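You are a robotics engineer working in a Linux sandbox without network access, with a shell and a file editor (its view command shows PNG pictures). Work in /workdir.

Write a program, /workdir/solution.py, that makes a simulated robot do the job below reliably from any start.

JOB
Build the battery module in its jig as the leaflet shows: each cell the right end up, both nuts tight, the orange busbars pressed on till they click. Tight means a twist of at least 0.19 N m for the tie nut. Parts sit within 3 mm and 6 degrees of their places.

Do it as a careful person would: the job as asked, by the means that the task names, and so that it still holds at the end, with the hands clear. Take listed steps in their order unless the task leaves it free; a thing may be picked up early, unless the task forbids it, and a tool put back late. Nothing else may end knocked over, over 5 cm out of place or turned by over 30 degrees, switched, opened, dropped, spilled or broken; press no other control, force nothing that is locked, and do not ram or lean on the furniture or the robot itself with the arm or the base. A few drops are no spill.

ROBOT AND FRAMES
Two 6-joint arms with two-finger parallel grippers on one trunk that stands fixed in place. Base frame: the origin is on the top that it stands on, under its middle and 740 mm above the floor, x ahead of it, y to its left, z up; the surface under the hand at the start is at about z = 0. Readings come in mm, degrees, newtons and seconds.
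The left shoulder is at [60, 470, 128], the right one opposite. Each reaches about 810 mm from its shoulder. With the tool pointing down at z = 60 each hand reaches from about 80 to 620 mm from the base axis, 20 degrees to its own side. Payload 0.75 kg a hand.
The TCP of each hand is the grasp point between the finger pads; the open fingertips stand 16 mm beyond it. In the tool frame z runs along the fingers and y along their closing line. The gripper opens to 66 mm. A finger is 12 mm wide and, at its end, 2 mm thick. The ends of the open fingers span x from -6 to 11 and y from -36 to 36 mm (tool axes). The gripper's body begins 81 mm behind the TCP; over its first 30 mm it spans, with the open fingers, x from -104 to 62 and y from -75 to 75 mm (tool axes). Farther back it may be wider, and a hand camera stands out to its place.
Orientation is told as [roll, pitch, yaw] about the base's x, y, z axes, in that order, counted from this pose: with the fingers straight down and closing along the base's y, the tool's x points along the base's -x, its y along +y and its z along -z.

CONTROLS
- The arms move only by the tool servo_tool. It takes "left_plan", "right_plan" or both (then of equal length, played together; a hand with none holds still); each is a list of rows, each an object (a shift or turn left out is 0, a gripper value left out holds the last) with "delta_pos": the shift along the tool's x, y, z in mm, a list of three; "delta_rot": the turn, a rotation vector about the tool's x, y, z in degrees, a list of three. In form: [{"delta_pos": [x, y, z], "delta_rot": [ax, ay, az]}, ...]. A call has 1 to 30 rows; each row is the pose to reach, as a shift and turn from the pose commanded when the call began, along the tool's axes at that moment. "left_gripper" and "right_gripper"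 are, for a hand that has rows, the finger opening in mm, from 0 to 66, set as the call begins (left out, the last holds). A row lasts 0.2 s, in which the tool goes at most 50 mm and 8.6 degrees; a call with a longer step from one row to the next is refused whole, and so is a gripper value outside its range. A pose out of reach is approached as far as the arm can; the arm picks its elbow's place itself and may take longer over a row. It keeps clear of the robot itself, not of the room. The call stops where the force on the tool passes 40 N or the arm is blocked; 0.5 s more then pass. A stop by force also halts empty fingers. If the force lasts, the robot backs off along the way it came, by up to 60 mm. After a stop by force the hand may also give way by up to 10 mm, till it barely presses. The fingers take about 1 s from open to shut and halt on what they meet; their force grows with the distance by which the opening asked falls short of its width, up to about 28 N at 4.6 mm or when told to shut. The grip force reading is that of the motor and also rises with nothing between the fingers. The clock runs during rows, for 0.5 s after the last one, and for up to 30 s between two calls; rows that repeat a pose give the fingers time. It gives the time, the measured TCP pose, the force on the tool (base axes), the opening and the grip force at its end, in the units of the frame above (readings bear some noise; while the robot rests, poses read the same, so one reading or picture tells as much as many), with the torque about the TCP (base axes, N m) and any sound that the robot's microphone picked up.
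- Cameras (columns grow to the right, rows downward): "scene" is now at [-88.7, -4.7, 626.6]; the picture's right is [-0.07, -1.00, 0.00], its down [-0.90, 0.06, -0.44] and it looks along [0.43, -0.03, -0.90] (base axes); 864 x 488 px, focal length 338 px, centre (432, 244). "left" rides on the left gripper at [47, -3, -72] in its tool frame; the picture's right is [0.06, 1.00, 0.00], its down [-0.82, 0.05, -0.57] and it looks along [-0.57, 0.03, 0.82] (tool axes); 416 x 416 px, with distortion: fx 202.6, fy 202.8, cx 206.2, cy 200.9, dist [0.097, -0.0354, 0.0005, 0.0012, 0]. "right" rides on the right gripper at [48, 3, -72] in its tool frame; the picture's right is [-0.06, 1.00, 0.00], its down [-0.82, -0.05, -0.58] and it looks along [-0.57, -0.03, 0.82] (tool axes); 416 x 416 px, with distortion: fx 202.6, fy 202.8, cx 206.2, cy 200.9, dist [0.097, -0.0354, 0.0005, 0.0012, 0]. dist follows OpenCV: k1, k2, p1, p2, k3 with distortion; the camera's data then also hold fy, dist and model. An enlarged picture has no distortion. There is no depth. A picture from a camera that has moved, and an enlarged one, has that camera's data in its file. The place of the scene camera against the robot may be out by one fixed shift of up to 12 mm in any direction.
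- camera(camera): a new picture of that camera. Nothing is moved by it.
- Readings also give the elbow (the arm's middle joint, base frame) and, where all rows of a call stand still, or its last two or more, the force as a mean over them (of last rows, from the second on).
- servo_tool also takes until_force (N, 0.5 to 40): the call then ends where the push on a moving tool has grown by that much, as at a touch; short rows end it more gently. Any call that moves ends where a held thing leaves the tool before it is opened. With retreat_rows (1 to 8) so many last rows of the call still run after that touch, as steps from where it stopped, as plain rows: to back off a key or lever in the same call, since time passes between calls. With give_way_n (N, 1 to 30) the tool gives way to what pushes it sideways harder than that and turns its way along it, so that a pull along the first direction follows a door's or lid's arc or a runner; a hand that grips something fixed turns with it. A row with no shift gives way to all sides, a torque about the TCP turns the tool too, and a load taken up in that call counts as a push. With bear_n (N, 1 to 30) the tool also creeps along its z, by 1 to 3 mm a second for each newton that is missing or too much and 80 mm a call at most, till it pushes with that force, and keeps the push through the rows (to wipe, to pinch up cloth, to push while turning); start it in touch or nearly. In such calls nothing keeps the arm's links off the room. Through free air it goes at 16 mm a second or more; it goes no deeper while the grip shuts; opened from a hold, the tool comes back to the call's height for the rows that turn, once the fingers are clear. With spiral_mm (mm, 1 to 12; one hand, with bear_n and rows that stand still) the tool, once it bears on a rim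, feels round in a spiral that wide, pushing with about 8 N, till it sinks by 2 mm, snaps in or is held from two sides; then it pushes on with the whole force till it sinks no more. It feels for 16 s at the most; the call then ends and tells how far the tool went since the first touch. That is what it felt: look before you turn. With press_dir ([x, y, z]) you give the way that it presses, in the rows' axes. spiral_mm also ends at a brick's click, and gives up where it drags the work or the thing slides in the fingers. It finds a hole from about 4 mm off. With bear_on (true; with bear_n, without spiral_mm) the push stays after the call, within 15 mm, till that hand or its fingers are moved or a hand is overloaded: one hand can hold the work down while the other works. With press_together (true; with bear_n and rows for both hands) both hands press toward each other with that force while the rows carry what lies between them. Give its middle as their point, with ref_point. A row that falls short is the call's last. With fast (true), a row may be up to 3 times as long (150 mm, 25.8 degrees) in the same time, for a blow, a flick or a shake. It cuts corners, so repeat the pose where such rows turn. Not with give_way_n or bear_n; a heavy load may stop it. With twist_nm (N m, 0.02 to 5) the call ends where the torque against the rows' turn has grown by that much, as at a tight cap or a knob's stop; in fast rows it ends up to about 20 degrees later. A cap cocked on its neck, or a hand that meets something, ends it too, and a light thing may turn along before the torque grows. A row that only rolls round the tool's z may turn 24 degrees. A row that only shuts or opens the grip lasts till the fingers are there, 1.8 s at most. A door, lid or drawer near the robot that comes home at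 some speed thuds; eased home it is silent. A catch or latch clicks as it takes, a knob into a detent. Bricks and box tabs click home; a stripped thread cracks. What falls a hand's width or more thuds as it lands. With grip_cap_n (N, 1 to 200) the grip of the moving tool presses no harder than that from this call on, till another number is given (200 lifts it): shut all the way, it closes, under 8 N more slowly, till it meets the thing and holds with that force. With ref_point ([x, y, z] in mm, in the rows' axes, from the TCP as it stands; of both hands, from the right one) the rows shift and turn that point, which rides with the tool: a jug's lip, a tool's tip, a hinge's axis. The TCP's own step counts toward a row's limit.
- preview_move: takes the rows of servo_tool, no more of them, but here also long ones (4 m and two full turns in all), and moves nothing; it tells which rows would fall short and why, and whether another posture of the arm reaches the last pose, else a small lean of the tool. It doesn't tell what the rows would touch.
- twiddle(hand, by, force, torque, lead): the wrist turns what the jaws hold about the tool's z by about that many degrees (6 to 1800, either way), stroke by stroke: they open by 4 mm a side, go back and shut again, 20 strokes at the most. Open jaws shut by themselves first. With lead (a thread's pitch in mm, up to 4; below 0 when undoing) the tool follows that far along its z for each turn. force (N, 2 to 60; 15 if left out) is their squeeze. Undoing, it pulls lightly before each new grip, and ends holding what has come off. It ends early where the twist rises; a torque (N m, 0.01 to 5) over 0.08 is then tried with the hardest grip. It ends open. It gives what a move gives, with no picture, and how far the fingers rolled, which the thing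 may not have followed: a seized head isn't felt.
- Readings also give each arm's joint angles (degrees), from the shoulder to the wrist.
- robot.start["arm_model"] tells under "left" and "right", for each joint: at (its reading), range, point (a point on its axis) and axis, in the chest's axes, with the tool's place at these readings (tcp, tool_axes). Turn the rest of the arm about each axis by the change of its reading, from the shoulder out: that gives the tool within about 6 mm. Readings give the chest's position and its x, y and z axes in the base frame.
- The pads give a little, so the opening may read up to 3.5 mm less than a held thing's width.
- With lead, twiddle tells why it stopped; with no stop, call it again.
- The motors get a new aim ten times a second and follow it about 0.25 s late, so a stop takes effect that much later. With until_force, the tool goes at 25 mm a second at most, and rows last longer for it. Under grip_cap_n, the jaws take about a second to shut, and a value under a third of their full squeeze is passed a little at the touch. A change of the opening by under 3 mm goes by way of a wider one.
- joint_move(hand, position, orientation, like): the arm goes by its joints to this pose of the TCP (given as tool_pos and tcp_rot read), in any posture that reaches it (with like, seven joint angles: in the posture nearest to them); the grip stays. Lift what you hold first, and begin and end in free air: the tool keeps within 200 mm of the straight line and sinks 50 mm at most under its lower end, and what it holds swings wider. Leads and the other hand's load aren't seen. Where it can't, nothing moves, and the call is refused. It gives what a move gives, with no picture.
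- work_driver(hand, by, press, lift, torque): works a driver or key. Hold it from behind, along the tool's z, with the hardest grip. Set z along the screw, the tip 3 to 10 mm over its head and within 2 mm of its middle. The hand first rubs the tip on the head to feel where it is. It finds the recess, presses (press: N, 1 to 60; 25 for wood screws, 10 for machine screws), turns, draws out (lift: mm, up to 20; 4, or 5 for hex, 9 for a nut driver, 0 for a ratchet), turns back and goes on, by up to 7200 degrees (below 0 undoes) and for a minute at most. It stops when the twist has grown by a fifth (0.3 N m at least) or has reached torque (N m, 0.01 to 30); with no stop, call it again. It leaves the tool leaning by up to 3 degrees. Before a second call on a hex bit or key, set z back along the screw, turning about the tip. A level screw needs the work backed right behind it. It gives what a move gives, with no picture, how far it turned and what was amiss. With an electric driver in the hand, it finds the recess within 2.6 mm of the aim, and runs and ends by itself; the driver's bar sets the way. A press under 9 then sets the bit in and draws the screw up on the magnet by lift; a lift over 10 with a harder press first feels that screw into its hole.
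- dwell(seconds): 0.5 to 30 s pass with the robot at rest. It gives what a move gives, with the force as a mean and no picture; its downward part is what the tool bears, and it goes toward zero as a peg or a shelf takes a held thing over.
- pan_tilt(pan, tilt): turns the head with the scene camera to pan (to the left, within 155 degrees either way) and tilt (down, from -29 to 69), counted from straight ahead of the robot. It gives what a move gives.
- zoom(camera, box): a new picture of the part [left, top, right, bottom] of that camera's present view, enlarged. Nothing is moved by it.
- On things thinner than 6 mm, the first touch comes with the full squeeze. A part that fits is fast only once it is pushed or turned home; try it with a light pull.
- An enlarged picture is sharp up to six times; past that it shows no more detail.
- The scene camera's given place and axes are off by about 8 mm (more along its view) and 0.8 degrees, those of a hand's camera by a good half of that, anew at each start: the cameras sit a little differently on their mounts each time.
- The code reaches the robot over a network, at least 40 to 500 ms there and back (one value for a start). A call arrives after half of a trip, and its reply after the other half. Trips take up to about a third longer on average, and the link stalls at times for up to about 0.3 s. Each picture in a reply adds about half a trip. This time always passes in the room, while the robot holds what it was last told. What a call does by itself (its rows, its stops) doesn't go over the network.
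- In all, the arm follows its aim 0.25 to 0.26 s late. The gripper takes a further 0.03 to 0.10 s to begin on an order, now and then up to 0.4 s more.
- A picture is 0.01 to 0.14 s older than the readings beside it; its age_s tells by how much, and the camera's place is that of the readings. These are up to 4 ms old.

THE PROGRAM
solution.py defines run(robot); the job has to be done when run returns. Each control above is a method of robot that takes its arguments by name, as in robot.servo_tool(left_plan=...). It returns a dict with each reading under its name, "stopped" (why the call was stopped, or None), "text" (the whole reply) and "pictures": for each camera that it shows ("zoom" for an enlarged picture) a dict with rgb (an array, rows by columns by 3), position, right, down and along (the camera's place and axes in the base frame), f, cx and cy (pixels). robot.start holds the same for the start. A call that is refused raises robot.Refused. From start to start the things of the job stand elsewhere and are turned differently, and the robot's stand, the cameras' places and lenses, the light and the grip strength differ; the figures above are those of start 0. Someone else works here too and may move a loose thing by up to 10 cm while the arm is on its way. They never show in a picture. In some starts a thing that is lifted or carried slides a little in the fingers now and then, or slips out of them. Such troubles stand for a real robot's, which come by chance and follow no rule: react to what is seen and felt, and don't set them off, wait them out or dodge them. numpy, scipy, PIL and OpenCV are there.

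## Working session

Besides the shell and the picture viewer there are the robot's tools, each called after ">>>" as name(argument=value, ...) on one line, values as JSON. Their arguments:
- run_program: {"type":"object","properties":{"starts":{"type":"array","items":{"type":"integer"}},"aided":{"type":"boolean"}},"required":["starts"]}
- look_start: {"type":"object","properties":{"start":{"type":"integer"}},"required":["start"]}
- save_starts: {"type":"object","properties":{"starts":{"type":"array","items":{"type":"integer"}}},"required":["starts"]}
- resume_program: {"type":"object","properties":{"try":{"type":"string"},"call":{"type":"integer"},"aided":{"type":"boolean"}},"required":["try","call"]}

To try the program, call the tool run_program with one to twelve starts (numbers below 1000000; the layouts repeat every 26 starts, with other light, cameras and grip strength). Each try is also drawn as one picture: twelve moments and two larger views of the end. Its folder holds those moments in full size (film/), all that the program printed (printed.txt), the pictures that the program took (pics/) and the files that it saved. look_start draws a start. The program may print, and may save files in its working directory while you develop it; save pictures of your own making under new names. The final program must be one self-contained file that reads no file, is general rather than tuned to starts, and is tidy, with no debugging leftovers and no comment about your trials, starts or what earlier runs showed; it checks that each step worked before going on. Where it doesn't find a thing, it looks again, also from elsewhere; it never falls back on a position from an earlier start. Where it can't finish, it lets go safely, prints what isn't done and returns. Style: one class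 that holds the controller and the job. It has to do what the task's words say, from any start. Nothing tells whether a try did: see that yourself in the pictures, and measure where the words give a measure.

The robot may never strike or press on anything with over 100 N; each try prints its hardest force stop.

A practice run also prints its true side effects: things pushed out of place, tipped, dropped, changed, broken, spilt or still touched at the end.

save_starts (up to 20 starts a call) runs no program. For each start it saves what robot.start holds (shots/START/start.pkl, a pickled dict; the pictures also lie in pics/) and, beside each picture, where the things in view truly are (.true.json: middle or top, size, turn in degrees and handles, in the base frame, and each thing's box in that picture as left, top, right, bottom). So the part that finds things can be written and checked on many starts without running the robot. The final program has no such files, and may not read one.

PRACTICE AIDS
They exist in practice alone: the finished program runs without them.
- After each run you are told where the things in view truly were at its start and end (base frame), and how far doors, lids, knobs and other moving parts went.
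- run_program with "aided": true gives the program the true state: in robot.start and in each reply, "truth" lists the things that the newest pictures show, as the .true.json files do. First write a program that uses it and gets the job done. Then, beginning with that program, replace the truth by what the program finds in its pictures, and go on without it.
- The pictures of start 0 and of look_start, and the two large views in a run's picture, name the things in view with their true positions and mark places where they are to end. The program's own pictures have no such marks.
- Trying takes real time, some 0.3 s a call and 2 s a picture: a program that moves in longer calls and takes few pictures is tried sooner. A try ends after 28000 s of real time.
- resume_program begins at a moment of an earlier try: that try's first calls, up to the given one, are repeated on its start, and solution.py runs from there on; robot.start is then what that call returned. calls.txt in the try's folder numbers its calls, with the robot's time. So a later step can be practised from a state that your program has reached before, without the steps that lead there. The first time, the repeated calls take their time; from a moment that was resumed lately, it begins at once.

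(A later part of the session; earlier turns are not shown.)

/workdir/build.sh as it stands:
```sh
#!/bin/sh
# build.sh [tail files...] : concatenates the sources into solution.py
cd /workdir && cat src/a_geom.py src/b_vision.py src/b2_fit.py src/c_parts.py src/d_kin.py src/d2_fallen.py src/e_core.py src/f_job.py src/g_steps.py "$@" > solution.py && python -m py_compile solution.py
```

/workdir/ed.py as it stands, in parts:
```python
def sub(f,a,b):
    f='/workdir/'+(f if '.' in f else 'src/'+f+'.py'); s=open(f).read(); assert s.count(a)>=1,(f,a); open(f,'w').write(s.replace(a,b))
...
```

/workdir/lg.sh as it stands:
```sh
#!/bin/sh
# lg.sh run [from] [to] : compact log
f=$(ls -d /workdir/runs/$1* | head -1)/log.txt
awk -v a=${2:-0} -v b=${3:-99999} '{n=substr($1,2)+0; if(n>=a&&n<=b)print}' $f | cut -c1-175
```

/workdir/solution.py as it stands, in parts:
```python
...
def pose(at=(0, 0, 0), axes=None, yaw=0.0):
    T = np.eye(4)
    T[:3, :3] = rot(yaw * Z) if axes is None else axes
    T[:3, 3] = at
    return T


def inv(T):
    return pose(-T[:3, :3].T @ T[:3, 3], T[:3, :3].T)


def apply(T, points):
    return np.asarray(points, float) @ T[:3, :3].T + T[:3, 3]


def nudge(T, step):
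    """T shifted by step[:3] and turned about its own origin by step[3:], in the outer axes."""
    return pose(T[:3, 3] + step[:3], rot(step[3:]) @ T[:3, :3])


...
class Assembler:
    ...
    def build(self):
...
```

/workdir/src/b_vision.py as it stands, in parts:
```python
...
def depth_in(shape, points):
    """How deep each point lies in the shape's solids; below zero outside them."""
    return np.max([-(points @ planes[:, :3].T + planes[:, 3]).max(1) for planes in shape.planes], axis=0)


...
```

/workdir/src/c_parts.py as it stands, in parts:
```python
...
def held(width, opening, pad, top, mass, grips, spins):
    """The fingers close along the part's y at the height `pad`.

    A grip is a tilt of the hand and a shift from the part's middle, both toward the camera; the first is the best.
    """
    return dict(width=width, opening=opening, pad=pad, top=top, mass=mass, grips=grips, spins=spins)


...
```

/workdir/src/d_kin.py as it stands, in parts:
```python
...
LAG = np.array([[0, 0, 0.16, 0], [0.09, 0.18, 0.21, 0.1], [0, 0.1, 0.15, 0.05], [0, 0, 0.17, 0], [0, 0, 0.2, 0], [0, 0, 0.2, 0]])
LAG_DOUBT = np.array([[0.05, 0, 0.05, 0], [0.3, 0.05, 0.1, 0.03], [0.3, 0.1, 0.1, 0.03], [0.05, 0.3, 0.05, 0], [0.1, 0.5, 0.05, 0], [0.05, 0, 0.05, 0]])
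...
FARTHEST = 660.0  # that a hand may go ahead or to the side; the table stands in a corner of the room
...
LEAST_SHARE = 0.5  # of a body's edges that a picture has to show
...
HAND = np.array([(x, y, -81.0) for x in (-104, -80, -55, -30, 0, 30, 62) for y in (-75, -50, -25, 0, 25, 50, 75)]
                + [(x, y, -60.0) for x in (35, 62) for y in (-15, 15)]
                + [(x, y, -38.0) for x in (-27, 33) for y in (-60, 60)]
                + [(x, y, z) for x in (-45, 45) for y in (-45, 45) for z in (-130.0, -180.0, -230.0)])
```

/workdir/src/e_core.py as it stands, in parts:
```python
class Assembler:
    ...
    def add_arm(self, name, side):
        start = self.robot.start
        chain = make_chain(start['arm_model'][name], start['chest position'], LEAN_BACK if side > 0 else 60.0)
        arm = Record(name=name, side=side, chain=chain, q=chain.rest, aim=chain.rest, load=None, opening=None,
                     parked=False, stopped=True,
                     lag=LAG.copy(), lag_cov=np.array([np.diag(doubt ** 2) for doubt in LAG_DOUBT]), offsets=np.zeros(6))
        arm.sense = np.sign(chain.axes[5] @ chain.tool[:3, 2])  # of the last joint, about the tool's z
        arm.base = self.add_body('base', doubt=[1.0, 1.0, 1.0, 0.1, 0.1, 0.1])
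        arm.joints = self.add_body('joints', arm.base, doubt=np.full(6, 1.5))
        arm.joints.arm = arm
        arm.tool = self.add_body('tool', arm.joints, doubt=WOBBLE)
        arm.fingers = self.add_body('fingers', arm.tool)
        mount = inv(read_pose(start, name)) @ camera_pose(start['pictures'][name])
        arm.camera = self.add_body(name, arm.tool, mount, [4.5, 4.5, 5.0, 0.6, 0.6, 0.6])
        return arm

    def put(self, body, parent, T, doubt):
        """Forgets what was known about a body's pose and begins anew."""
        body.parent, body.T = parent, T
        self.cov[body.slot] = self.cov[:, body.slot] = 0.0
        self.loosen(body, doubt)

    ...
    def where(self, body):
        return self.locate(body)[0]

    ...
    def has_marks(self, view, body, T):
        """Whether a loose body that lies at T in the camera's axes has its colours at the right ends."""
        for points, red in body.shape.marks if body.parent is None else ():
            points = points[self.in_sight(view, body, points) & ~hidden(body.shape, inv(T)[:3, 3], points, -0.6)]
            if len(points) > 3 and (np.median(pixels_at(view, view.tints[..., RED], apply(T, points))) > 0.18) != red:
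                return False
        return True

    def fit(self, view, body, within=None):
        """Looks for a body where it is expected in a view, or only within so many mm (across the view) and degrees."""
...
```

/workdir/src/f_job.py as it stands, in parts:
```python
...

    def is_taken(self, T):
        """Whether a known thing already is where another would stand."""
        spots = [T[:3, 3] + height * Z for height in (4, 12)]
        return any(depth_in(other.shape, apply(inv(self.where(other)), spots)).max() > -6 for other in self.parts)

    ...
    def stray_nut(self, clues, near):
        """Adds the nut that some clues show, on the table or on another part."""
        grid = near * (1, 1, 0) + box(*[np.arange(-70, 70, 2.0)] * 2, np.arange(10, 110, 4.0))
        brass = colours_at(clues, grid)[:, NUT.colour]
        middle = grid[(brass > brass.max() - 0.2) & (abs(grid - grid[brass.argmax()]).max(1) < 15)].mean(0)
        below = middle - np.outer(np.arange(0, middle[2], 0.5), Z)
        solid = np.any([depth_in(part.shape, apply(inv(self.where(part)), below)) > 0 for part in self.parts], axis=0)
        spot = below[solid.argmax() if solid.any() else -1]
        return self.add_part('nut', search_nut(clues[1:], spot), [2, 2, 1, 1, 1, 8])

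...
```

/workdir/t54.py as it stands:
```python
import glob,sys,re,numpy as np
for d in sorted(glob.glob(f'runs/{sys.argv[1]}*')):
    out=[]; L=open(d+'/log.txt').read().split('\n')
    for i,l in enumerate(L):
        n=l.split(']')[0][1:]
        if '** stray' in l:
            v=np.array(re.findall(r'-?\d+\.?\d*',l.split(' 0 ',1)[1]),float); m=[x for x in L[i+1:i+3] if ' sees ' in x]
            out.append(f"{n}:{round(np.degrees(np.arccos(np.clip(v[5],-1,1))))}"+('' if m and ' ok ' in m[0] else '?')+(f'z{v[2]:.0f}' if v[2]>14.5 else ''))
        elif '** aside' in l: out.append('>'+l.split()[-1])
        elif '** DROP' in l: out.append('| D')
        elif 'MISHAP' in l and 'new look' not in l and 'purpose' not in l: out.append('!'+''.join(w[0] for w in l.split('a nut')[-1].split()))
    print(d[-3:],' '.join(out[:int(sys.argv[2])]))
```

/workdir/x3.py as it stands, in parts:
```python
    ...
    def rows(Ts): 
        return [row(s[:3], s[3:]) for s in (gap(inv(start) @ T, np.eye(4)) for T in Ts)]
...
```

>>> run_program(starts=[156,158,160,161,162,165,166,167])

```text
start 156: the program ran to its end; ended at 883 s after 517 calls; force stops 0; side effects: bm nut2 is still touched; picture: runs/050_start156/film.png
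truly, at the start (base frame, mm): lower cell holder middle [97.0, -242.0, 47.0], turned -122.0 degrees; cooling plate middle [425.0, 291.0, 21.0], turned 95.0 degrees; upper cell holder middle [307.0, -385.0, 7.0], turned -107.0 degrees; module cell middle [252.0, 269.0, 39.0], turned -98.0 degrees; module cell middle [212.0, 319.0, 39.0], turned -51.0 degrees; module cell middle [200.0, 231.0, 39.0], turned -4.0 degrees; module cell middle [303.0, 306.0, 39.0], turned 43.0 degrees; module cell middle [285.0, 175.0, 39.0], turned 90.0 degrees; module cell middle [194.0, 188.0, 39.0], turned 137.0 degrees; module cell middle [240.0, 182.0, 39.0], turned -176.0 degrees; module cell middle [206.0, 275.0, 39.0], turned -129.0 degrees; module cell middle [246.0, 225.0, 39.0], turned -82.0 degrees; module cell middle [297.0, 263.0, 39.0], turned -35.0 degrees; module cell middle [257.0, 312.0, 39.0], turned 12.0 degrees; module cell middle [291.0, 219.0, 39.0], turned 59.0 degrees; insulated busbar middle [389.0, 51.0, 17.0], turned -81.0 degrees
truly, at the end (base frame, mm): lower cell holder middle [97.0, -242.0, 47.0], turned -122.0 degrees; cooling plate middle [425.0, 291.0, 21.0], turned 95.0 degrees; upper cell holder middle [307.0, -385.0, 7.0], turned -107.0 degrees; module cell middle [252.0, 269.0, 39.0], turned -98.0 degrees; module cell middle [212.0, 319.0, 39.0], turned -51.0 degrees; module cell middle [200.0, 231.0, 39.0], turned -4.0 degrees; module cell middle [303.0, 306.0, 39.0], turned 43.0 degrees; module cell middle [285.0, 175.0, 39.0], turned 90.0 degrees; module cell middle [194.0, 188.0, 39.0], turned 137.0 degrees; module cell middle [240.0, 182.0, 39.0], turned -176.0 degrees; module cell middle [206.0, 275.0, 39.0], turned -129.0 degrees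; module cell middle [246.0, 225.0, 39.0], turned -82.0 degrees; module cell middle [297.0, 263.0, 39.0], turned -35.0 degrees; module cell middle [257.0, 312.0, 39.0], turned 12.0 degrees; module cell middle [291.0, 219.0, 39.0], turned 59.0 degrees; insulated busbar middle [389.0, 51.0, 17.0], turned -81.0 degrees
calls 517 t=883.2 real=997 cpu=90

start 158: the program ran to its end; ended at 839 s after 494 calls; force stops 0; side effects: bm nut1 is still touched; picture: runs/050_start158/film.png
truly, at the start (base frame, mm): lower cell holder middle [61.0, -183.0, 47.0], turned 109.0 degrees; cooling plate middle [346.0, 263.0, 21.0], turned 74.0 degrees; upper cell holder middle [319.0, -435.0, 7.0], turned 4.0 degrees; module cell middle [103.0, 253.0, 39.0], turned -80.0 degrees; module cell middle [49.0, 288.0, 39.0], turned -33.0 degrees; module cell middle [65.0, 201.0, 39.0], turned 14.0 degrees; module cell middle [140.0, 304.0, 39.0], turned 61.0 degrees; module cell middle [163.0, 174.0, 39.0], turned 108.0 degrees; module cell middle [73.0, 158.0, 39.0], turned 155.0 degrees; module cell middle [118.0, 166.0, 39.0], turned -158.0 degrees; module cell middle [57.0, 245.0, 39.0], turned -111.0 degrees; module cell middle [110.0, 210.0, 39.0], turned -64.0 degrees; module cell middle [148.0, 261.0, 39.0], turned -17.0 degrees; module cell middle [95.0, 296.0, 39.0], turned 30.0 degrees; module cell middle [156.0, 218.0, 39.0], turned 77.0 degrees; insulated busbar middle [400.0, 44.0, 17.0], turned -92.0 degrees
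truly, at the end (base frame, mm): lower cell holder middle [61.0, -183.0, 47.0], turned 109.0 degrees; cooling plate middle [346.0, 263.0, 21.0], turned 74.0 degrees; upper cell holder middle [319.0, -435.0, 7.0], turned 4.0 degrees; module cell middle [103.0, 253.0, 39.0], turned -80.0 degrees; module cell middle [49.0, 288.0, 39.0], turned -33.0 degrees; module cell middle [65.0, 201.0, 39.0], turned 14.0 degrees; module cell middle [140.0, 304.0, 39.0], turned 61.0 degrees; module cell middle [163.0, 174.0, 39.0], turned 108.0 degrees; module cell middle [73.0, 158.0, 39.0], turned 155.0 degrees; module cell middle [118.0, 166.0, 39.0], turned -158.0 degrees; module cell middle [57.0, 245.0, 39.0], turned -111.0 degrees; module cell middle [110.0, 210.0, 39.0], turned -64.0 degrees; module cell middle [148.0, 261.0, 39.0], turned -17.0 degrees; module cell middle [95.0, 296.0, 39.0], turned 30.0 degrees; module cell middle [156.0, 218.0, 39.0], turned 77.0 degrees; insulated busbar middle [400.0, 44.0, 17.0], turned -92.0 degrees
calls 494 t=839.3 real=957 cpu=83

start 160: the program ran to its end; ended at 1120 s after 569 calls; force stops 0; side effects: none; picture: runs/050_start160/film.png
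truly, at the start (base frame, mm): lower cell holder middle [129.0, -291.0, 47.0], turned -174.0 degrees; cooling plate middle [492.0, 367.0, 21.0], turned -162.0 degrees; upper cell holder middle [314.0, -363.0, 7.0], turned -92.0 degrees; module cell middle [179.0, 228.0, 39.0], turned -119.0 degrees; module cell middle [160.0, 289.0, 39.0], turned -72.0 degrees; module cell middle [118.0, 212.0, 39.0], turned -25.0 degrees; module cell middle [241.0, 244.0, 39.0], turned 22.0 degrees; module cell middle [177.0, 129.0, 39.0], turned 69.0 degrees; module cell middle [96.0, 174.0, 39.0], turned 116.0 degrees; module cell middle [137.0, 151.0, 39.0], turned 163.0 degrees; module cell middle [139.0, 250.0, 39.0], turned -150.0 degrees; module cell middle [158.0, 190.0, 39.0], turned -103.0 degrees; module cell middle [219.0, 206.0, 39.0], turned -56.0 degrees; module cell middle [201.0, 267.0, 39.0], turned -9.0 degrees; module cell middle [198.0, 167.0, 39.0], turned 38.0 degrees; insulated busbar middle [374.0, 144.0, 17.0], turned -77.0 degrees
truly, at the end (base frame, mm): lower cell holder middle [129.0, -291.0, 47.0], turned -174.0 degrees; cooling plate middle [492.0, 367.0, 21.0], turned -162.0 degrees; upper cell holder middle [314.0, -363.0, 7.0], turned -92.0 degrees; module cell middle [179.0, 228.0, 39.0], turned -119.0 degrees; module cell middle [160.0, 289.0, 39.0], turned -72.0 degrees; module cell middle [118.0, 212.0, 39.0], turned -25.0 degrees; module cell middle [241.0, 244.0, 39.0], turned 22.0 degrees; module cell middle [177.0, 129.0, 39.0], turned 69.0 degrees; module cell middle [96.0, 174.0, 39.0], turned 116.0 degrees; module cell middle [137.0, 151.0, 39.0], turned 163.0 degrees; module cell middle [139.0, 250.0, 39.0], turned -150.0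 degrees; module cell middle [158.0, 190.0, 39.0], turned -103.0 degrees; module cell middle [219.0, 206.0, 39.0], turned -56.0 degrees; module cell middle [201.0, 267.0, 39.0], turned -9.0 degrees; module cell middle [198.0, 167.0, 39.0], turned 38.0 degrees; insulated busbar middle [374.0, 144.0, 17.0], turned -77.0 degrees
calls 569 t=1120.2 real=1140 cpu=84

start 161: the program ran to its end; ended at 746 s after 381 calls; force stops 0; side effects: bm nut1 is still touched; picture: runs/050_start161/film.png
truly, at the start (base frame, mm): lower cell holder middle [131.0, -293.0, 47.0], turned 142.0 degrees; cooling plate middle [524.0, 339.0, 21.0], turned 129.0 degrees; upper cell holder middle [326.0, -263.0, 7.0], turned -80.0 degrees; module cell middle [270.0, 346.0, 39.0], turned -92.0 degrees; module cell middle [225.0, 391.0, 39.0], turned -45.0 degrees; module cell middle [222.0, 303.0, 39.0], turned 2.0 degrees; module cell middle [317.0, 388.0, 39.0], turned 49.0 degrees; module cell middle [313.0, 256.0, 39.0], turned 96.0 degrees; module cell middle [221.0, 259.0, 39.0], turned 143.0 degrees; module cell middle [267.0, 258.0, 39.0], turned -170.0 degrees; module cell middle [224.0, 347.0, 39.0], turned -123.0 degrees; module cell middle [268.0, 302.0, 39.0], turned -76.0 degrees; module cell middle [316.0, 344.0, 39.0], turned -29.0 degrees; module cell middle [271.0, 390.0, 39.0], turned 18.0 degrees; module cell middle [314.0, 300.0, 39.0], turned 65.0 degrees; insulated busbar middle [389.0, 131.0, 17.0], turned -84.0 degrees
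truly, at the end (base frame, mm): lower cell holder middle [131.0, -293.0, 47.0], turned 142.0 degrees; cooling plate middle [524.0, 339.0, 21.0], turned 129.0 degrees; upper cell holder middle [326.0, -263.0, 7.0], turned -80.0 degrees; module cell middle [270.0, 346.0, 39.0], turned -92.0 degrees; module cell middle [225.0, 391.0, 39.0], turned -45.0 degrees; module cell middle [222.0, 303.0, 39.0], turned 2.0 degrees; module cell middle [317.0, 388.0, 39.0], turned 49.0 degrees; module cell middle [313.0, 256.0, 39.0], turned 96.0 degrees; module cell middle [221.0, 259.0, 39.0], turned 143.0 degrees; module cell middle [267.0, 258.0, 39.0], turned -170.0 degrees; module cell middle [224.0, 347.0, 39.0], turned -123.0 degrees; module cell middle [268.0, 302.0, 39.0], turned -76.0 degrees; module cell middle [316.0, 344.0, 39.0], turned -29.0 degrees; module cell middle [271.0, 390.0, 39.0], turned 18.0 degrees; module cell middle [314.0, 300.0, 39.0], turned 65.0 degrees; insulated busbar middle [389.0, 131.0, 17.0], turned -84.0 degrees
calls 381 t=745.9 real=851 cpu=68

start 162: the program ran to its end; ended at 923 s after 513 calls; force stops 0; side effects: bm nut2 is still touched; picture: runs/050_start162/film.png
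truly, at the start (base frame, mm): lower cell holder middle [89.0, -309.0, 47.0], turned 150.0 degrees; cooling plate middle [146.0, 197.0, 21.0], turned 67.0 degrees; upper cell holder middle [352.0, -341.0, 7.0], turned -97.0 degrees; module cell middle [331.0, 261.0, 39.0], turned -75.0 degrees; module cell middle [275.0, 292.0, 39.0], turned -28.0 degrees; module cell middle [297.0, 207.0, 39.0], turned 19.0 degrees; module cell middle [364.0, 315.0, 39.0], turned 66.0 degrees; module cell middle [397.0, 188.0, 39.0], turned 113.0 degrees; module cell middle [308.0, 164.0, 39.0], turned 160.0 degrees; module cell middle [353.0, 176.0, 39.0], turned -153.0 degrees; module cell middle [286.0, 250.0, 39.0], turned -106.0 degrees; module cell middle [342.0, 219.0, 39.0], turned -59.0 degrees; module cell middle [375.0, 273.0, 39.0], turned -12.0 degrees; module cell middle [319.0, 304.0, 39.0], turned 35.0 degrees; module cell middle [386.0, 230.0, 39.0], turned 82.0 degrees; insulated busbar middle [410.0, 40.0, 17.0], turned -96.0 degrees
truly, at the end (base frame, mm): lower cell holder middle [89.0, -309.0, 47.0], turned 150.0 degrees; cooling plate middle [125.0, 205.0, 6.0], turned 67.0 degrees; upper cell holder middle [352.0, -341.0, 7.0], turned -97.0 degrees; module cell middle [331.0, 261.0, 39.0], turned -75.0 degrees; module cell middle [275.0, 292.0, 39.0], turned -28.0 degrees; module cell middle [297.0, 207.0, 39.0], turned 19.0 degrees; module cell middle [364.0, 315.0, 39.0], turned 66.0 degrees; module cell middle [397.0, 188.0, 39.0], turned 113.0 degrees; module cell middle [308.0, 164.0, 39.0], turned 160.0 degrees; module cell middle [353.0, 176.0, 39.0], turned -153.0 degrees; module cell middle [286.0, 250.0, 39.0], turned -106.0 degrees;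 module cell middle [342.0, 219.0, 39.0], turned -59.0 degrees; module cell middle [375.0, 273.0, 39.0], turned -12.0 degrees; module cell middle [319.0, 304.0, 39.0], turned 35.0 degrees; module cell middle [386.0, 230.0, 39.0], turned 82.0 degrees; insulated busbar middle [410.0, 39.0, 17.0], turned -96.0 degrees
calls 513 t=923.0 real=1032 cpu=90

start 165: the program ran to its end; ended at 655 s after 351 calls; force stops 0; side effects: bm nut2 is still touched; picture: runs/050_start165/film.png
truly, at the start (base frame, mm): lower cell holder middle [36.0, -247.0, 47.0], turned -124.0 degrees; cooling plate middle [278.0, 429.0, 21.0], turned -133.0 degrees; upper cell holder middle [231.0, -347.0, 7.0], turned -75.0 degrees; module cell middle [126.0, 212.0, 39.0], turned -64.0 degrees; module cell middle [65.0, 231.0, 39.0], turned -17.0 degrees; module cell middle [104.0, 152.0, 39.0], turned 30.0 degrees; module cell middle [148.0, 272.0, 39.0], turned 77.0 degrees; module cell middle [206.0, 153.0, 39.0], turned 124.0 degrees; module cell middle [124.0, 112.0, 39.0], turned 171.0 degrees; module cell middle [165.0, 133.0, 39.0], turned -142.0 degrees; module cell middle [85.0, 191.0, 39.0], turned -95.0 degrees; module cell middle [146.0, 172.0, 39.0], turned -48.0 degrees; module cell middle [167.0, 232.0, 39.0], turned -1.0 degrees; module cell middle [106.0, 251.0, 39.0], turned 46.0 degrees; module cell middle [187.0, 193.0, 39.0], turned 93.0 degrees; insulated busbar middle [336.0, 70.0, 17.0], turned -78.0 degrees
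truly, at the end (base frame, mm): lower cell holder middle [36.0, -247.0, 47.0], turned -124.0 degrees; cooling plate middle [278.0, 429.0, 21.0], turned -133.0 degrees; upper cell holder middle [231.0, -347.0, 7.0], turned -75.0 degrees; module cell middle [126.0, 212.0, 39.0], turned -64.0 degrees; module cell middle [65.0, 231.0, 39.0], turned -17.0 degrees; module cell middle [104.0, 152.0, 39.0], turned 30.0 degrees; module cell middle [148.0, 272.0, 39.0], turned 77.0 degrees; module cell middle [206.0, 153.0, 39.0], turned 124.0 degrees; module cell middle [124.0, 112.0, 39.0], turned 171.0 degrees; module cell middle [165.0, 133.0, 39.0], turned -142.0 degrees; module cell middle [85.0, 191.0, 39.0], turned -95.0 degrees; module cell middle [146.0, 172.0, 39.0], turned -48.0 degrees; module cell middle [167.0, 232.0, 39.0], turned -1.0 degrees; module cell middle [106.0, 251.0, 39.0], turned 46.0 degrees; module cell middle [187.0, 193.0, 39.0], turned 93.0 degrees; insulated busbar middle [336.0, 70.0, 17.0], turned -78.0 degrees
calls 351 t=654.4 real=768 cpu=58

start 166: the program ran to its end; ended at 836 s after 486 calls; force stops 0; side effects: bm nut1 is still touched; picture: runs/050_start166/film.png
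truly, at the start (base frame, mm): lower cell holder middle [196.0, -313.0, 47.0], turned 87.0 degrees; cooling plate middle [343.0, 449.0, 21.0], turned 21.0 degrees; upper cell holder middle [301.0, -304.0, 7.0], turned -91.0 degrees; module cell middle [368.0, 288.0, 39.0], turned -71.0 degrees; module cell middle [311.0, 315.0, 39.0], turned -24.0 degrees; module cell middle [339.0, 232.0, 39.0], turned 23.0 degrees; module cell middle [398.0, 344.0, 39.0], turned 70.0 degrees; module cell middle [440.0, 219.0, 39.0], turned 117.0 degrees; module cell middle [353.0, 190.0, 39.0], turned 164.0 degrees; module cell middle [397.0, 205.0, 39.0], turned -149.0 degrees; module cell middle [325.0, 273.0, 39.0], turned -102.0 degrees; module cell middle [383.0, 246.0, 39.0], turned -55.0 degrees; module cell middle [412.0, 303.0, 39.0], turned -8.0 degrees; module cell middle [354.0, 330.0, 39.0], turned 39.0 degrees; module cell middle [426.0, 261.0, 39.0], turned 86.0 degrees; insulated busbar middle [399.0, 90.0, 17.0], turned -90.0 degrees
truly, at the end (base frame, mm): lower cell holder middle [196.0, -313.0, 47.0], turned 87.0 degrees; cooling plate middle [343.0, 449.0, 21.0], turned 21.0 degrees; upper cell holder middle [301.0, -304.0, 7.0], turned -91.0 degrees; module cell middle [368.0, 288.0, 39.0], turned -71.0 degrees; module cell middle [311.0, 315.0, 39.0], turned -24.0 degrees; module cell middle [339.0, 232.0, 39.0], turned 23.0 degrees; module cell middle [398.0, 344.0, 39.0], turned 70.0 degrees; module cell middle [440.0, 219.0, 39.0], turned 117.0 degrees; module cell middle [353.0, 190.0, 39.0], turned 164.0 degrees; module cell middle [397.0, 205.0, 39.0], turned -149.0 degrees; module cell middle [325.0, 273.0, 39.0], turned -102.0 degrees;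 module cell middle [383.0, 246.0, 39.0], turned -55.0 degrees; module cell middle [412.0, 303.0, 39.0], turned -8.0 degrees; module cell middle [354.0, 330.0, 39.0], turned 39.0 degrees; module cell middle [426.0, 261.0, 39.0], turned 86.0 degrees; insulated busbar middle [399.0, 90.0, 17.0], turned -90.0 degrees
calls 486 t=835.4 real=941 cpu=84

start 167: the program ran to its end; ended at 781 s after 396 calls; force stops 0; side effects: bm nut1 is still touched; picture: runs/050_start167/film.png
truly, at the start (base frame, mm): lower cell holder middle [69.0, -268.0, 47.0], turned 11.0 degrees; cooling plate middle [342.0, 331.0, 21.0], turned 107.0 degrees; upper cell holder middle [285.0, -365.0, 7.0], turned -76.0 degrees; module cell middle [119.0, 250.0, 39.0], turned -121.0 degrees; module cell middle [102.0, 311.0, 39.0], turned -74.0 degrees; module cell middle [57.0, 235.0, 39.0], turned -27.0 degrees; module cell middle [181.0, 264.0, 39.0], turned 20.0 degrees; module cell middle [114.0, 151.0, 39.0], turned 67.0 degrees; module cell middle [35.0, 197.0, 39.0], turned 114.0 degrees; module cell middle [74.0, 174.0, 39.0], turned 161.0 degrees; module cell middle [80.0, 273.0, 39.0], turned -152.0 degrees; module cell middle [97.0, 212.0, 39.0], turned -105.0 degrees; module cell middle [159.0, 226.0, 39.0], turned -58.0 degrees; module cell middle [141.0, 288.0, 39.0], turned -11.0 degrees; module cell middle [136.0, 188.0, 39.0], turned 36.0 degrees; insulated busbar middle [350.0, 101.0, 17.0], turned -81.0 degrees
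truly, at the end (base frame, mm): lower cell holder middle [69.0, -268.0, 47.0], turned 11.0 degrees; cooling plate middle [342.0, 331.0, 21.0], turned 107.0 degrees; upper cell holder middle [285.0, -365.0, 7.0], turned -76.0 degrees; module cell middle [119.0, 250.0, 39.0], turned -121.0 degrees; module cell middle [102.0, 311.0, 39.0], turned -74.0 degrees; module cell middle [57.0, 235.0, 39.0], turned -27.0 degrees; module cell middle [181.0, 264.0, 39.0], turned 20.0 degrees; module cell middle [114.0, 151.0, 39.0], turned 67.0 degrees; module cell middle [35.0, 197.0, 39.0], turned 114.0 degrees; module cell middle [74.0, 174.0, 39.0], turned 161.0 degrees; module cell middle [80.0, 273.0, 39.0], turned -152.0 degrees; module cell middle [97.0, 212.0, 39.0], turned -105.0 degrees; module cell middle [159.0, 226.0, 39.0], turned -58.0 degrees; module cell middle [141.0, 288.0, 39.0], turned -11.0 degrees; module cell middle [136.0, 188.0, 39.0], turned 36.0 degrees; insulated busbar middle [350.0, 101.0, 17.0], turned -81.0 degrees
calls 396 t=780.9 real=864 cpu=69
```

```bash
cd /workdir && python t54.py 050 40
```

```text
156 | D 73:90 !iinwiws 96:90 >90 >0 149:0 | D 183:0 | D 216:180 >90 >0 277:0 | D 310:90 >90 >0 371:180 >90 >0 429:0 | D 465:40z20 >0 506:0
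158 | D 71:180 >90 >0 128:0 !iinith 155:0 | D 186:40 >0 226:0 | D 263:40 >0 302:0 | D 335:180 >90 >0 396:0 | D 427:180 >90 >0 484:0
160 | D 69:180 >90 >0 134:0 | D 169:0z18 | D 205:180 >90 >0 263:0 !ihsooth 295:0 !iinwiws 319:0 | D !nwfs !nwfs !nwfs !nwfs !nwfs !nwfs !nwfs !nwfs
161 | D 70:180 >90 >0 131:0 | D >0 | D 196:40 >0 237:0 | D 271:0 | D 307:180 >90 >0 372:0
162 | D 68:180 >90 >0 132:0 | D 167:0z18 | D 198:180 >90 >0 262:0 | D 293:180 >90 >0 358:0 | D 391:180 !siitwotlh >90 >0 !tladngwiws >0 503:0
165 | D 71:0 | D 110:0z18 | D 149:180 >90 >0 214:0 | D 249:0 | D 282:90 >90 >0 342:0
166 | D >0 80:40 >0 121:0 !iinith 151:40 >0 193:0 | D 226:90 >0 266:0 | D 298:0 | D 331:180 !iinith 359:40 >0 396:0 | D >0 438:40 >0 476:0
167 | D 68:0 !iinith 95:180 >90 >0 153:0 | D 186:40z21 >0 226:0 | D 260:0z18 | D >0 300:0 | D 332:180 >90 >0 387:0
```

```bash
cd /workdir && grep -h "DROP" runs/050_start160/log.txt | tail -1; ./lg.sh 050_start162 391 440 | grep "MISHAP\|choice\|aside\|plate" | cut -c1-110 | head -12; grep -h "DROP" runs/050_start162/log.txt | tail -1; python - <<'EOF'
import cv2,numpy as np,glob
def fr(s):
    d=cv2.imread(sorted(glob.glob(f'/workdir/runs/050_start{s}/film/*'))[-1]); return cv2.resize(d,(640,int(640*d.shape[0]/d.shape[1])))
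cv2.imwrite('/workdir/pics/m.png',np.hstack([fr(160),fr(162)]))
EOF
```

```text
[333] ** DROP [ 498. -206.   77.]
[392] ** choice nut left 40.2 0 100 [  8.55  -0.     0.74 168.04  -0.    64.51]
[404] ** MISHAP a nut something is in the way of the left hand
[417]    s sees plate28 ok n=230 share=0.97 surp=1.9 step=[-1.29 -0.65  3.41  0.1   0.01  0.  ]
[417]    s sees plate28 ok n=230 share=0.97 surp=2.0 step=[-1.4  -0.76  3.69  0.11  0.04 -0.  ]
[417]    s sees plate28 ok n=224 share=0.97 surp=2.3 step=[-1.53 -0.8   4.11  0.13  0.07  0.01]
[417]    s sees plate28 ok n=230 share=0.98 surp=2.2 step=[-1.46 -0.78  3.9   0.12  0.1   0.01]
[417] ** choice nut left 40.3 0 0 [  8.55  -0.     0.74 168.04  -0.    64.51]
[439] ** aside [142.01  47.99  12.7 ] 59.393911465207474 200 90
[372] ** DROP [ 456. -200.   96.]
```

View /workdir/pics/m.png

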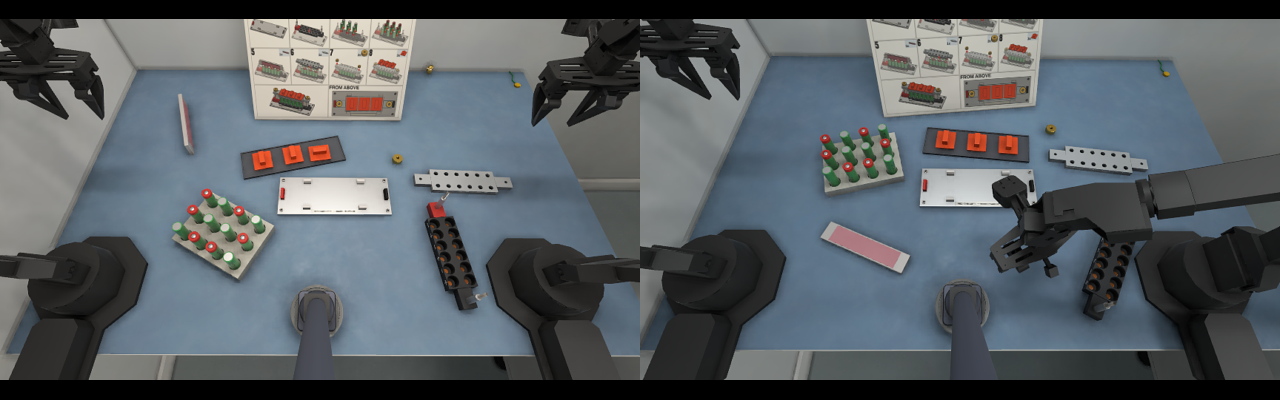

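```bash
cd /workdir && ./lg.sh 050_start162 391 452 | grep " move \|MISHAP\|stray\|gripped" | cut -c1-140; tail -3 runs/050_start162/replies.txt | cut -c1-200
```

```text
[391] ** stray nut 0 [457.51 -26.11   9.  ] [-0. -0. -1.]
[392] r move to [ 332.5 -438.   227.8] err=[ 2.55  1.74 -1.31  0.08  0.32  0.26] F=[7.0, 2.7, 3.8] g=65.8 
[394] l move to [455.7 -17.5  82.4] err=[ 0.92  0.42  0.9   0.01 -0.11 -0.12] F=[0.8, -1.5, 4.3] g=37.6 
[396] l move to [454.5 -17.1  36.1] err=[-0.48  0.47 -0.74  0.26 -0.2  -0.17] F=[1.5, -0.8, 3.3] g=37.6 
[398] l move to [454.6 -16.2  31.8] err=[-0.23  1.59 -5.39  0.65  0.41 -0.14] F=[10.7, -8.4, -3.1] g=37.6 
[399] l move to [454.8 -17.5  35.8] err=[-0.06  0.42 -1.37 -0.08  0.06  0.33] F=[10.0, -9.0, -2.3] g=37.6 
[400] l move (contact) to [455.6 -18.7  22.5] err=[ 0.74 -0.75  5.4  -0.73 -0.14  0.29] F=[-1.7, 1.6, 8.1] g=37.9 
[401] l move to [456.  -19.1  22.6] err=[ 1.09 -1.22  5.53 -0.47 -0.27  0.1 ] F=[-8.1, 8.7, 5.5] g=37.9 
[402] l move to [455.9 -19.1  22.4] err=[ 0.99 -1.22  5.33 -0.6   0.07  0.56] F=[-1.6, 2.0, 9.1] g=37.9 
[403] l move to [455.9 -19.3  22.6] err=[ 0.98 -1.41  5.53 -0.58 -0.    0.43] F=[-5.0, 5.7, 9.2] g=37.5 
[404] l move to [456.3 -19.8  22.6] err=[ 1.38 -1.91  5.53 -0.69 -0.27  0.13] F=[1.7, 1.2, 13.2] g=37.8 
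[404] ** MISHAP a nut something is in the way of the left hand
[406] l move (contact) to [455.  -18.3  49.6] err=[-1.08  1.12 -3.07  0.4   0.09 -0.35] F=[0.1, -0.7, -5.6] g=47.7 
[408] l move to [333.7 438.1 227.6] err=[ 2.75 -2.37 -3.23 -0.06  0.16 -0.32] F=[4.9, -1.3, 2.1] g=47.7 
[419] l move to [454.4 -17.1  78.3] err=[-0.44  0.71 -3.85  0.36 -0.05 -0.22] F=[1.8, -0.9, 4.7] g=37.6 
[421] l move to [452.9 -17.1  32.9] err=[-0.8   0.91 -4.59  0.29  0.16 -0.29] F=[-0.6, 2.4, 2.2] g=37.6 
[423] l move to [453.4 -17.2  35.9] err=[-0.56  0.79 -1.67  0.34  0.17 -0.05] F=[3.2, -3.6, -3.1] g=37.6 
[424] l move to [453.5 -17.8  36.8] err=[-0.46  0.2  -0.76  0.13  0.15 -0.11] F=[0.2, 0.0, -3.6] g=37.6 
[425] l move (contact) to [454.3 -19.4  22.4] err=[ 0.43 -1.28  4.85 -0.54 -0.2  -0.18] F=[-0.8, 1.7, 7.2] g=37.6 
[426] l move to [454.4 -19.3  22.2] err=[ 0.4  -1.36  4.67 -0.55  0.04  0.62] F=[-3.1, 4.7, 11.8] g=37.9 
[427] l move to [454.5 -19.4  22.2] err=[ 0.5  -1.35  4.67 -0.59  0.11  0.45] F=[-2.2, 2.0, 8.8] g=37.9 
[428] l move to [454.5 -19.7  22.5] err=[ 0.5  -1.65  4.97 -0.42 -0.45 -0.1 ] F=[0.3, 0.3, 9.6] g=37.9 
[429] l move to [454.6 -19.6  22.4] err=[ 0.59 -1.55  4.87 -0.58 -0.13  0.26] F=[-4.8, 3.7, 8.7] g=37.9 
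[430] l move to [454.7 -19.6  22.3] err=[ 0.69 -1.55  4.77 -0.39 -0.28  0.16] F=[-3.0, 4.2, 11.9] g=37.9 
[431] l move to [454.7 -19.5  22.2] err=[ 0.69 -1.45  4.68 -0.7  -0.11  0.39] F=[3.8, -1.7, 11.7] g=37.9 
[432] l move to [454.7 -19.5  22.3] err=[ 0.69 -1.45  4.78 -0.63 -0.24  0.33] F=[1.3, -1.6, 11.4] g=38.1 
[433] l move to [454.7 -19.8  22.4] err=[ 0.79 -1.65  4.88 -0.6  -0.54 -0.2 ] F=[-4.2, 3.2, 8.1] g=37.9 
[434] ** gripped 24.2 32.6 [-0.87 -2.73  4.43 -0.3  -0.47 -0.33]
[435] l move (contact) to [452.2 -19.2  61.1] err=[-0.76  1.46 -6.04  0.69  0.22 -0.22] F=[-0.5, 0.3, -6.5] g=24.2 
[438] l move to [333.6 440.3 227.3] err=[ 2.71  0.06 -3.29  0.22  0.58  0.01] F=[5.3, -1.4, 0.3] g=24.2 
[443] l move to [144.8  46.1  38. ] err=[ 0.46  0.87 -6.01  0.74 -0.28 -0.06] F=[-4.2, 12.6, 1.1] g=24.2 
[445] l move to [144.2  46.   41. ] err=[ 0.34  0.5  -2.52  0.37 -0.15 -0.25] F=[3.5, -10.3, -3.9] g=24.2 
[446] l move (contact) to [144.7  47.1  19.3] err=[0.84 1.65 2.77 0.52 0.46 0.25] F=[5.0, -12.3, 15.2] g=24.2 
[448] l move (contact) to [143.6  46.9  63.5] err=[ 0.5   0.65 -1.17  0.5  -0.15 -0.11] F=[1.1, 0.2, -5.2] g=40.1 
[450] l move to [130.1  65.9  81.8] err=[ 1.12  2.4  -1.76  0.04 -0.07  0.19] F=[0.3, 1.1, 3.7] g=37.6 
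[452] l move to [132.3  68.3  37.6] err=[ 1.92  1.09 -0.82  0.45 -0.02  0.28] F=[-1.3, -0.7, 3.7] g=37.6 
273 servo_tool None ['heard: thud']
472 servo_tool None ["left hand out of reach, approached as far as the arm can: row 3 (row 3: the arm would meet the robot's body; short by 20.0 mm and 2.0 degrees)"]
```

```bash
cd /workdir && cp -r src old/src_050 && cat > final.sh <<'EOF'
#!/bin/sh
# final.sh : the program without its development lines
cd /workdir && ./build.sh && grep -v '#dev$' solution.py > /tmp/final.py && cp /tmp/final.py solution.py && python -m py_compile solution.py && wc -l solution.py
EOF
chmod +x final.sh; awk 'length>120 && !/#dev$/ {print FILENAME":"FNR": "$0}' src/*.py
```

```text
src/b_vision.py:192:     rows = shape.rows[(abs(shape.rows[:, 5]) < 0.1) & (shape.rows[:, 11] + shape.rows[:, 14] > 0.5) & (shape.rows[:, 17] > 0)]
src/c_parts.py:64:         edges += [line((x, 6 * side, 4), (x, 6 * side, 38), -np.sign(x) * X, side * Y, RED, step=2) for x in (-78.3, 78.3)]
src/c_parts.py:172:     upper=Record(**sought(0, range(0, 180, 3), 2.0, 0.2, 0.1), **held(61, 66, 9, UPPER_HEIGHT, 0.05, ANYWHERE, (0, 180)),
src/c_parts.py:176:     plate=Record(**sought(0, range(0, 180, 3), 2.0, 0.2, 0.2), **held(12, 30, 37, PLATE_HEIGHT, 0.1, ANYWHERE, (0, 180)),
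src/d_kin.py:7: LAG = np.array([[0, 0, 0.16, 0], [0.09, 0.18, 0.21, 0.1], [0, 0.1, 0.15, 0.05], [0, 0, 0.17, 0], [0, 0, 0.2, 0], [0, 0, 0.2, 0]])
src/d_kin.py:8: LAG_DOUBT = np.array([[0.05, 0, 0.05, 0], [0.3, 0.05, 0.1, 0.03], [0.3, 0.1, 0.1, 0.03], [0.05, 0.3, 0.05, 0], [0.1, 0.5, 0.05, 0], [0.05, 0, 0.05, 0]])
src/e_core.py:35:                      lag=LAG.copy(), lag_cov=np.array([np.diag(doubt ** 2) for doubt in LAG_DOUBT]), offsets=np.zeros(6))
src/e_core.py:159:         fit.good = fit.share > LEAST_SHARE and fit.surprise < 5.5 and self.has_marks(view, body, nudge(expected, fit.step))
src/g_steps.py:17:         cost += max(0.0, 20 - points[:len(HAND), 2].min()) ** 2 / 10 + max(0.0, points[:, :2].max() + 15 - FARTHEST) ** 2
src/g_steps.py:20:                 by_hand, by_fingers = np.split(depth_in(thing.shape, apply(inv(self.where(thing)), points)), [len(HAND)])
src/g_steps.py:364:             self.put(self.placed, self.placed.parent, place.seat @ pose(yaw=180 * (self.placed.T[0, 0] < 0)), np.zeros(6))
```

```bash
cd /workdir && python - <<'EOF'
from ed import *
sub('src/b_vision.py',"    rows = shape.rows[(abs(shape.rows[:, 5]) < 0.1) & (shape.rows[:, 11] + shape.rows[:, 14] > 0.5) & (shape.rows[:, 17] > 0)]\n",
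"    rows = shape.rows\n    rows = rows[(abs(rows[:, 5]) < 0.1) & (rows[:, 11] + rows[:, 14] > 0.5) & (rows[:, 17] > 0)]  # level, on top, sure\n")
sub('src/c_parts.py',"RED, step=2) for x in (-78.3, 78.3)]","RED, step=2)\n                  for x in (-78.3, 78.3)]")
sub('src/c_parts.py',"2.0, 0.2, 0.1), **held(61, 66, 9,","2.0, 0.2, 0.1),\n                 **held(61, 66, 9,")
sub('src/c_parts.py',"2.0, 0.2, 0.2), **held(12, 30,","2.0, 0.2, 0.2),\n                 **held(12, 30,")
sub('src/d_kin.py',"[0, 0.1, 0.15, 0.05], [0, 0, 0.17, 0]","[0, 0.1, 0.15, 0.05],\n                [0, 0, 0.17, 0]")
sub('src/d_kin.py',"[0.3, 0.1, 0.1, 0.03], [0.05, 0.3","[0.3, 0.1, 0.1, 0.03],\n                      [0.05, 0.3")
sub('src/e_core.py',"""                     parked=False, stopped=True,
                     lag=LAG.copy(), lag_cov=np.array([np.diag(doubt ** 2) for doubt in LAG_DOUBT]), offsets=np.zeros(6))""",
"""                     parked=False, stopped=True, offsets=np.zeros(6),
                     lag=LAG.copy(), lag_cov=np.array([np.diag(doubt ** 2) for doubt in LAG_DOUBT]))""")
sub('src/e_core.py',"        fit.good = fit.share > LEAST_SHARE and fit.surprise < 5.5 and self.has_marks(view, body, nudge(expected, fit.step))",
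"        fit.good = (fit.share > LEAST_SHARE and fit.surprise < 5.5\n                    and self.has_marks(view, body, nudge(expected, fit.step)))")
sub('src/g_steps.py',"** 2 / 10 + max(0.0, points[:, :2].max() + 15 - FARTHEST) ** 2","** 2 / 10\n        cost += max(0.0, points[:, :2].max() + 15 - FARTHEST) ** 2")
sub('src/g_steps.py',"                by_hand, by_fingers = np.split(depth_in(thing.shape, apply(inv(self.where(thing)), points)), [len(HAND)])",
"                by_hand, by_fingers = np.split(self.depth_in(thing, points), [len(HAND)])")
sub('src/g_steps.py',"            self.put(self.placed, self.placed.parent, place.seat @ pose(yaw=180 * (self.placed.T[0, 0] < 0)), np.zeros(6))",
"            seat = place.seat @ pose(yaw=180 * (self.placed.T[0, 0] < 0))\n            self.put(self.placed, self.placed.parent, seat, np.zeros(6))")
sub('src/f_job.py',"""    def is_taken(self, T):""","""    def depth_in(self, part, points):
        return depth_in(part.shape, apply(inv(self.where(part)), points))

    def is_taken(self, T):""")
sub('src/f_job.py',"any(depth_in(other.shape, apply(inv(self.where(other)), spots)).max() > -6 for other in self.parts)","any(self.depth_in(other, spots).max() > -6 for other in self.parts)")
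sub('src/f_job.py',"np.any([depth_in(part.shape, apply(inv(self.where(part)), below)) > 0 for part in self.parts], axis=0)","np.any([self.depth_in(part, below) > 0 for part in self.parts], axis=0)")
EOF
awk 'length>120 && !/#dev$/ {print FILENAME":"FNR": "$0}' src/*.py; ./build.sh devtail.py x8.py; python -m pyflakes solution.py 2>/dev/null | head
```

```text
(no output)
```

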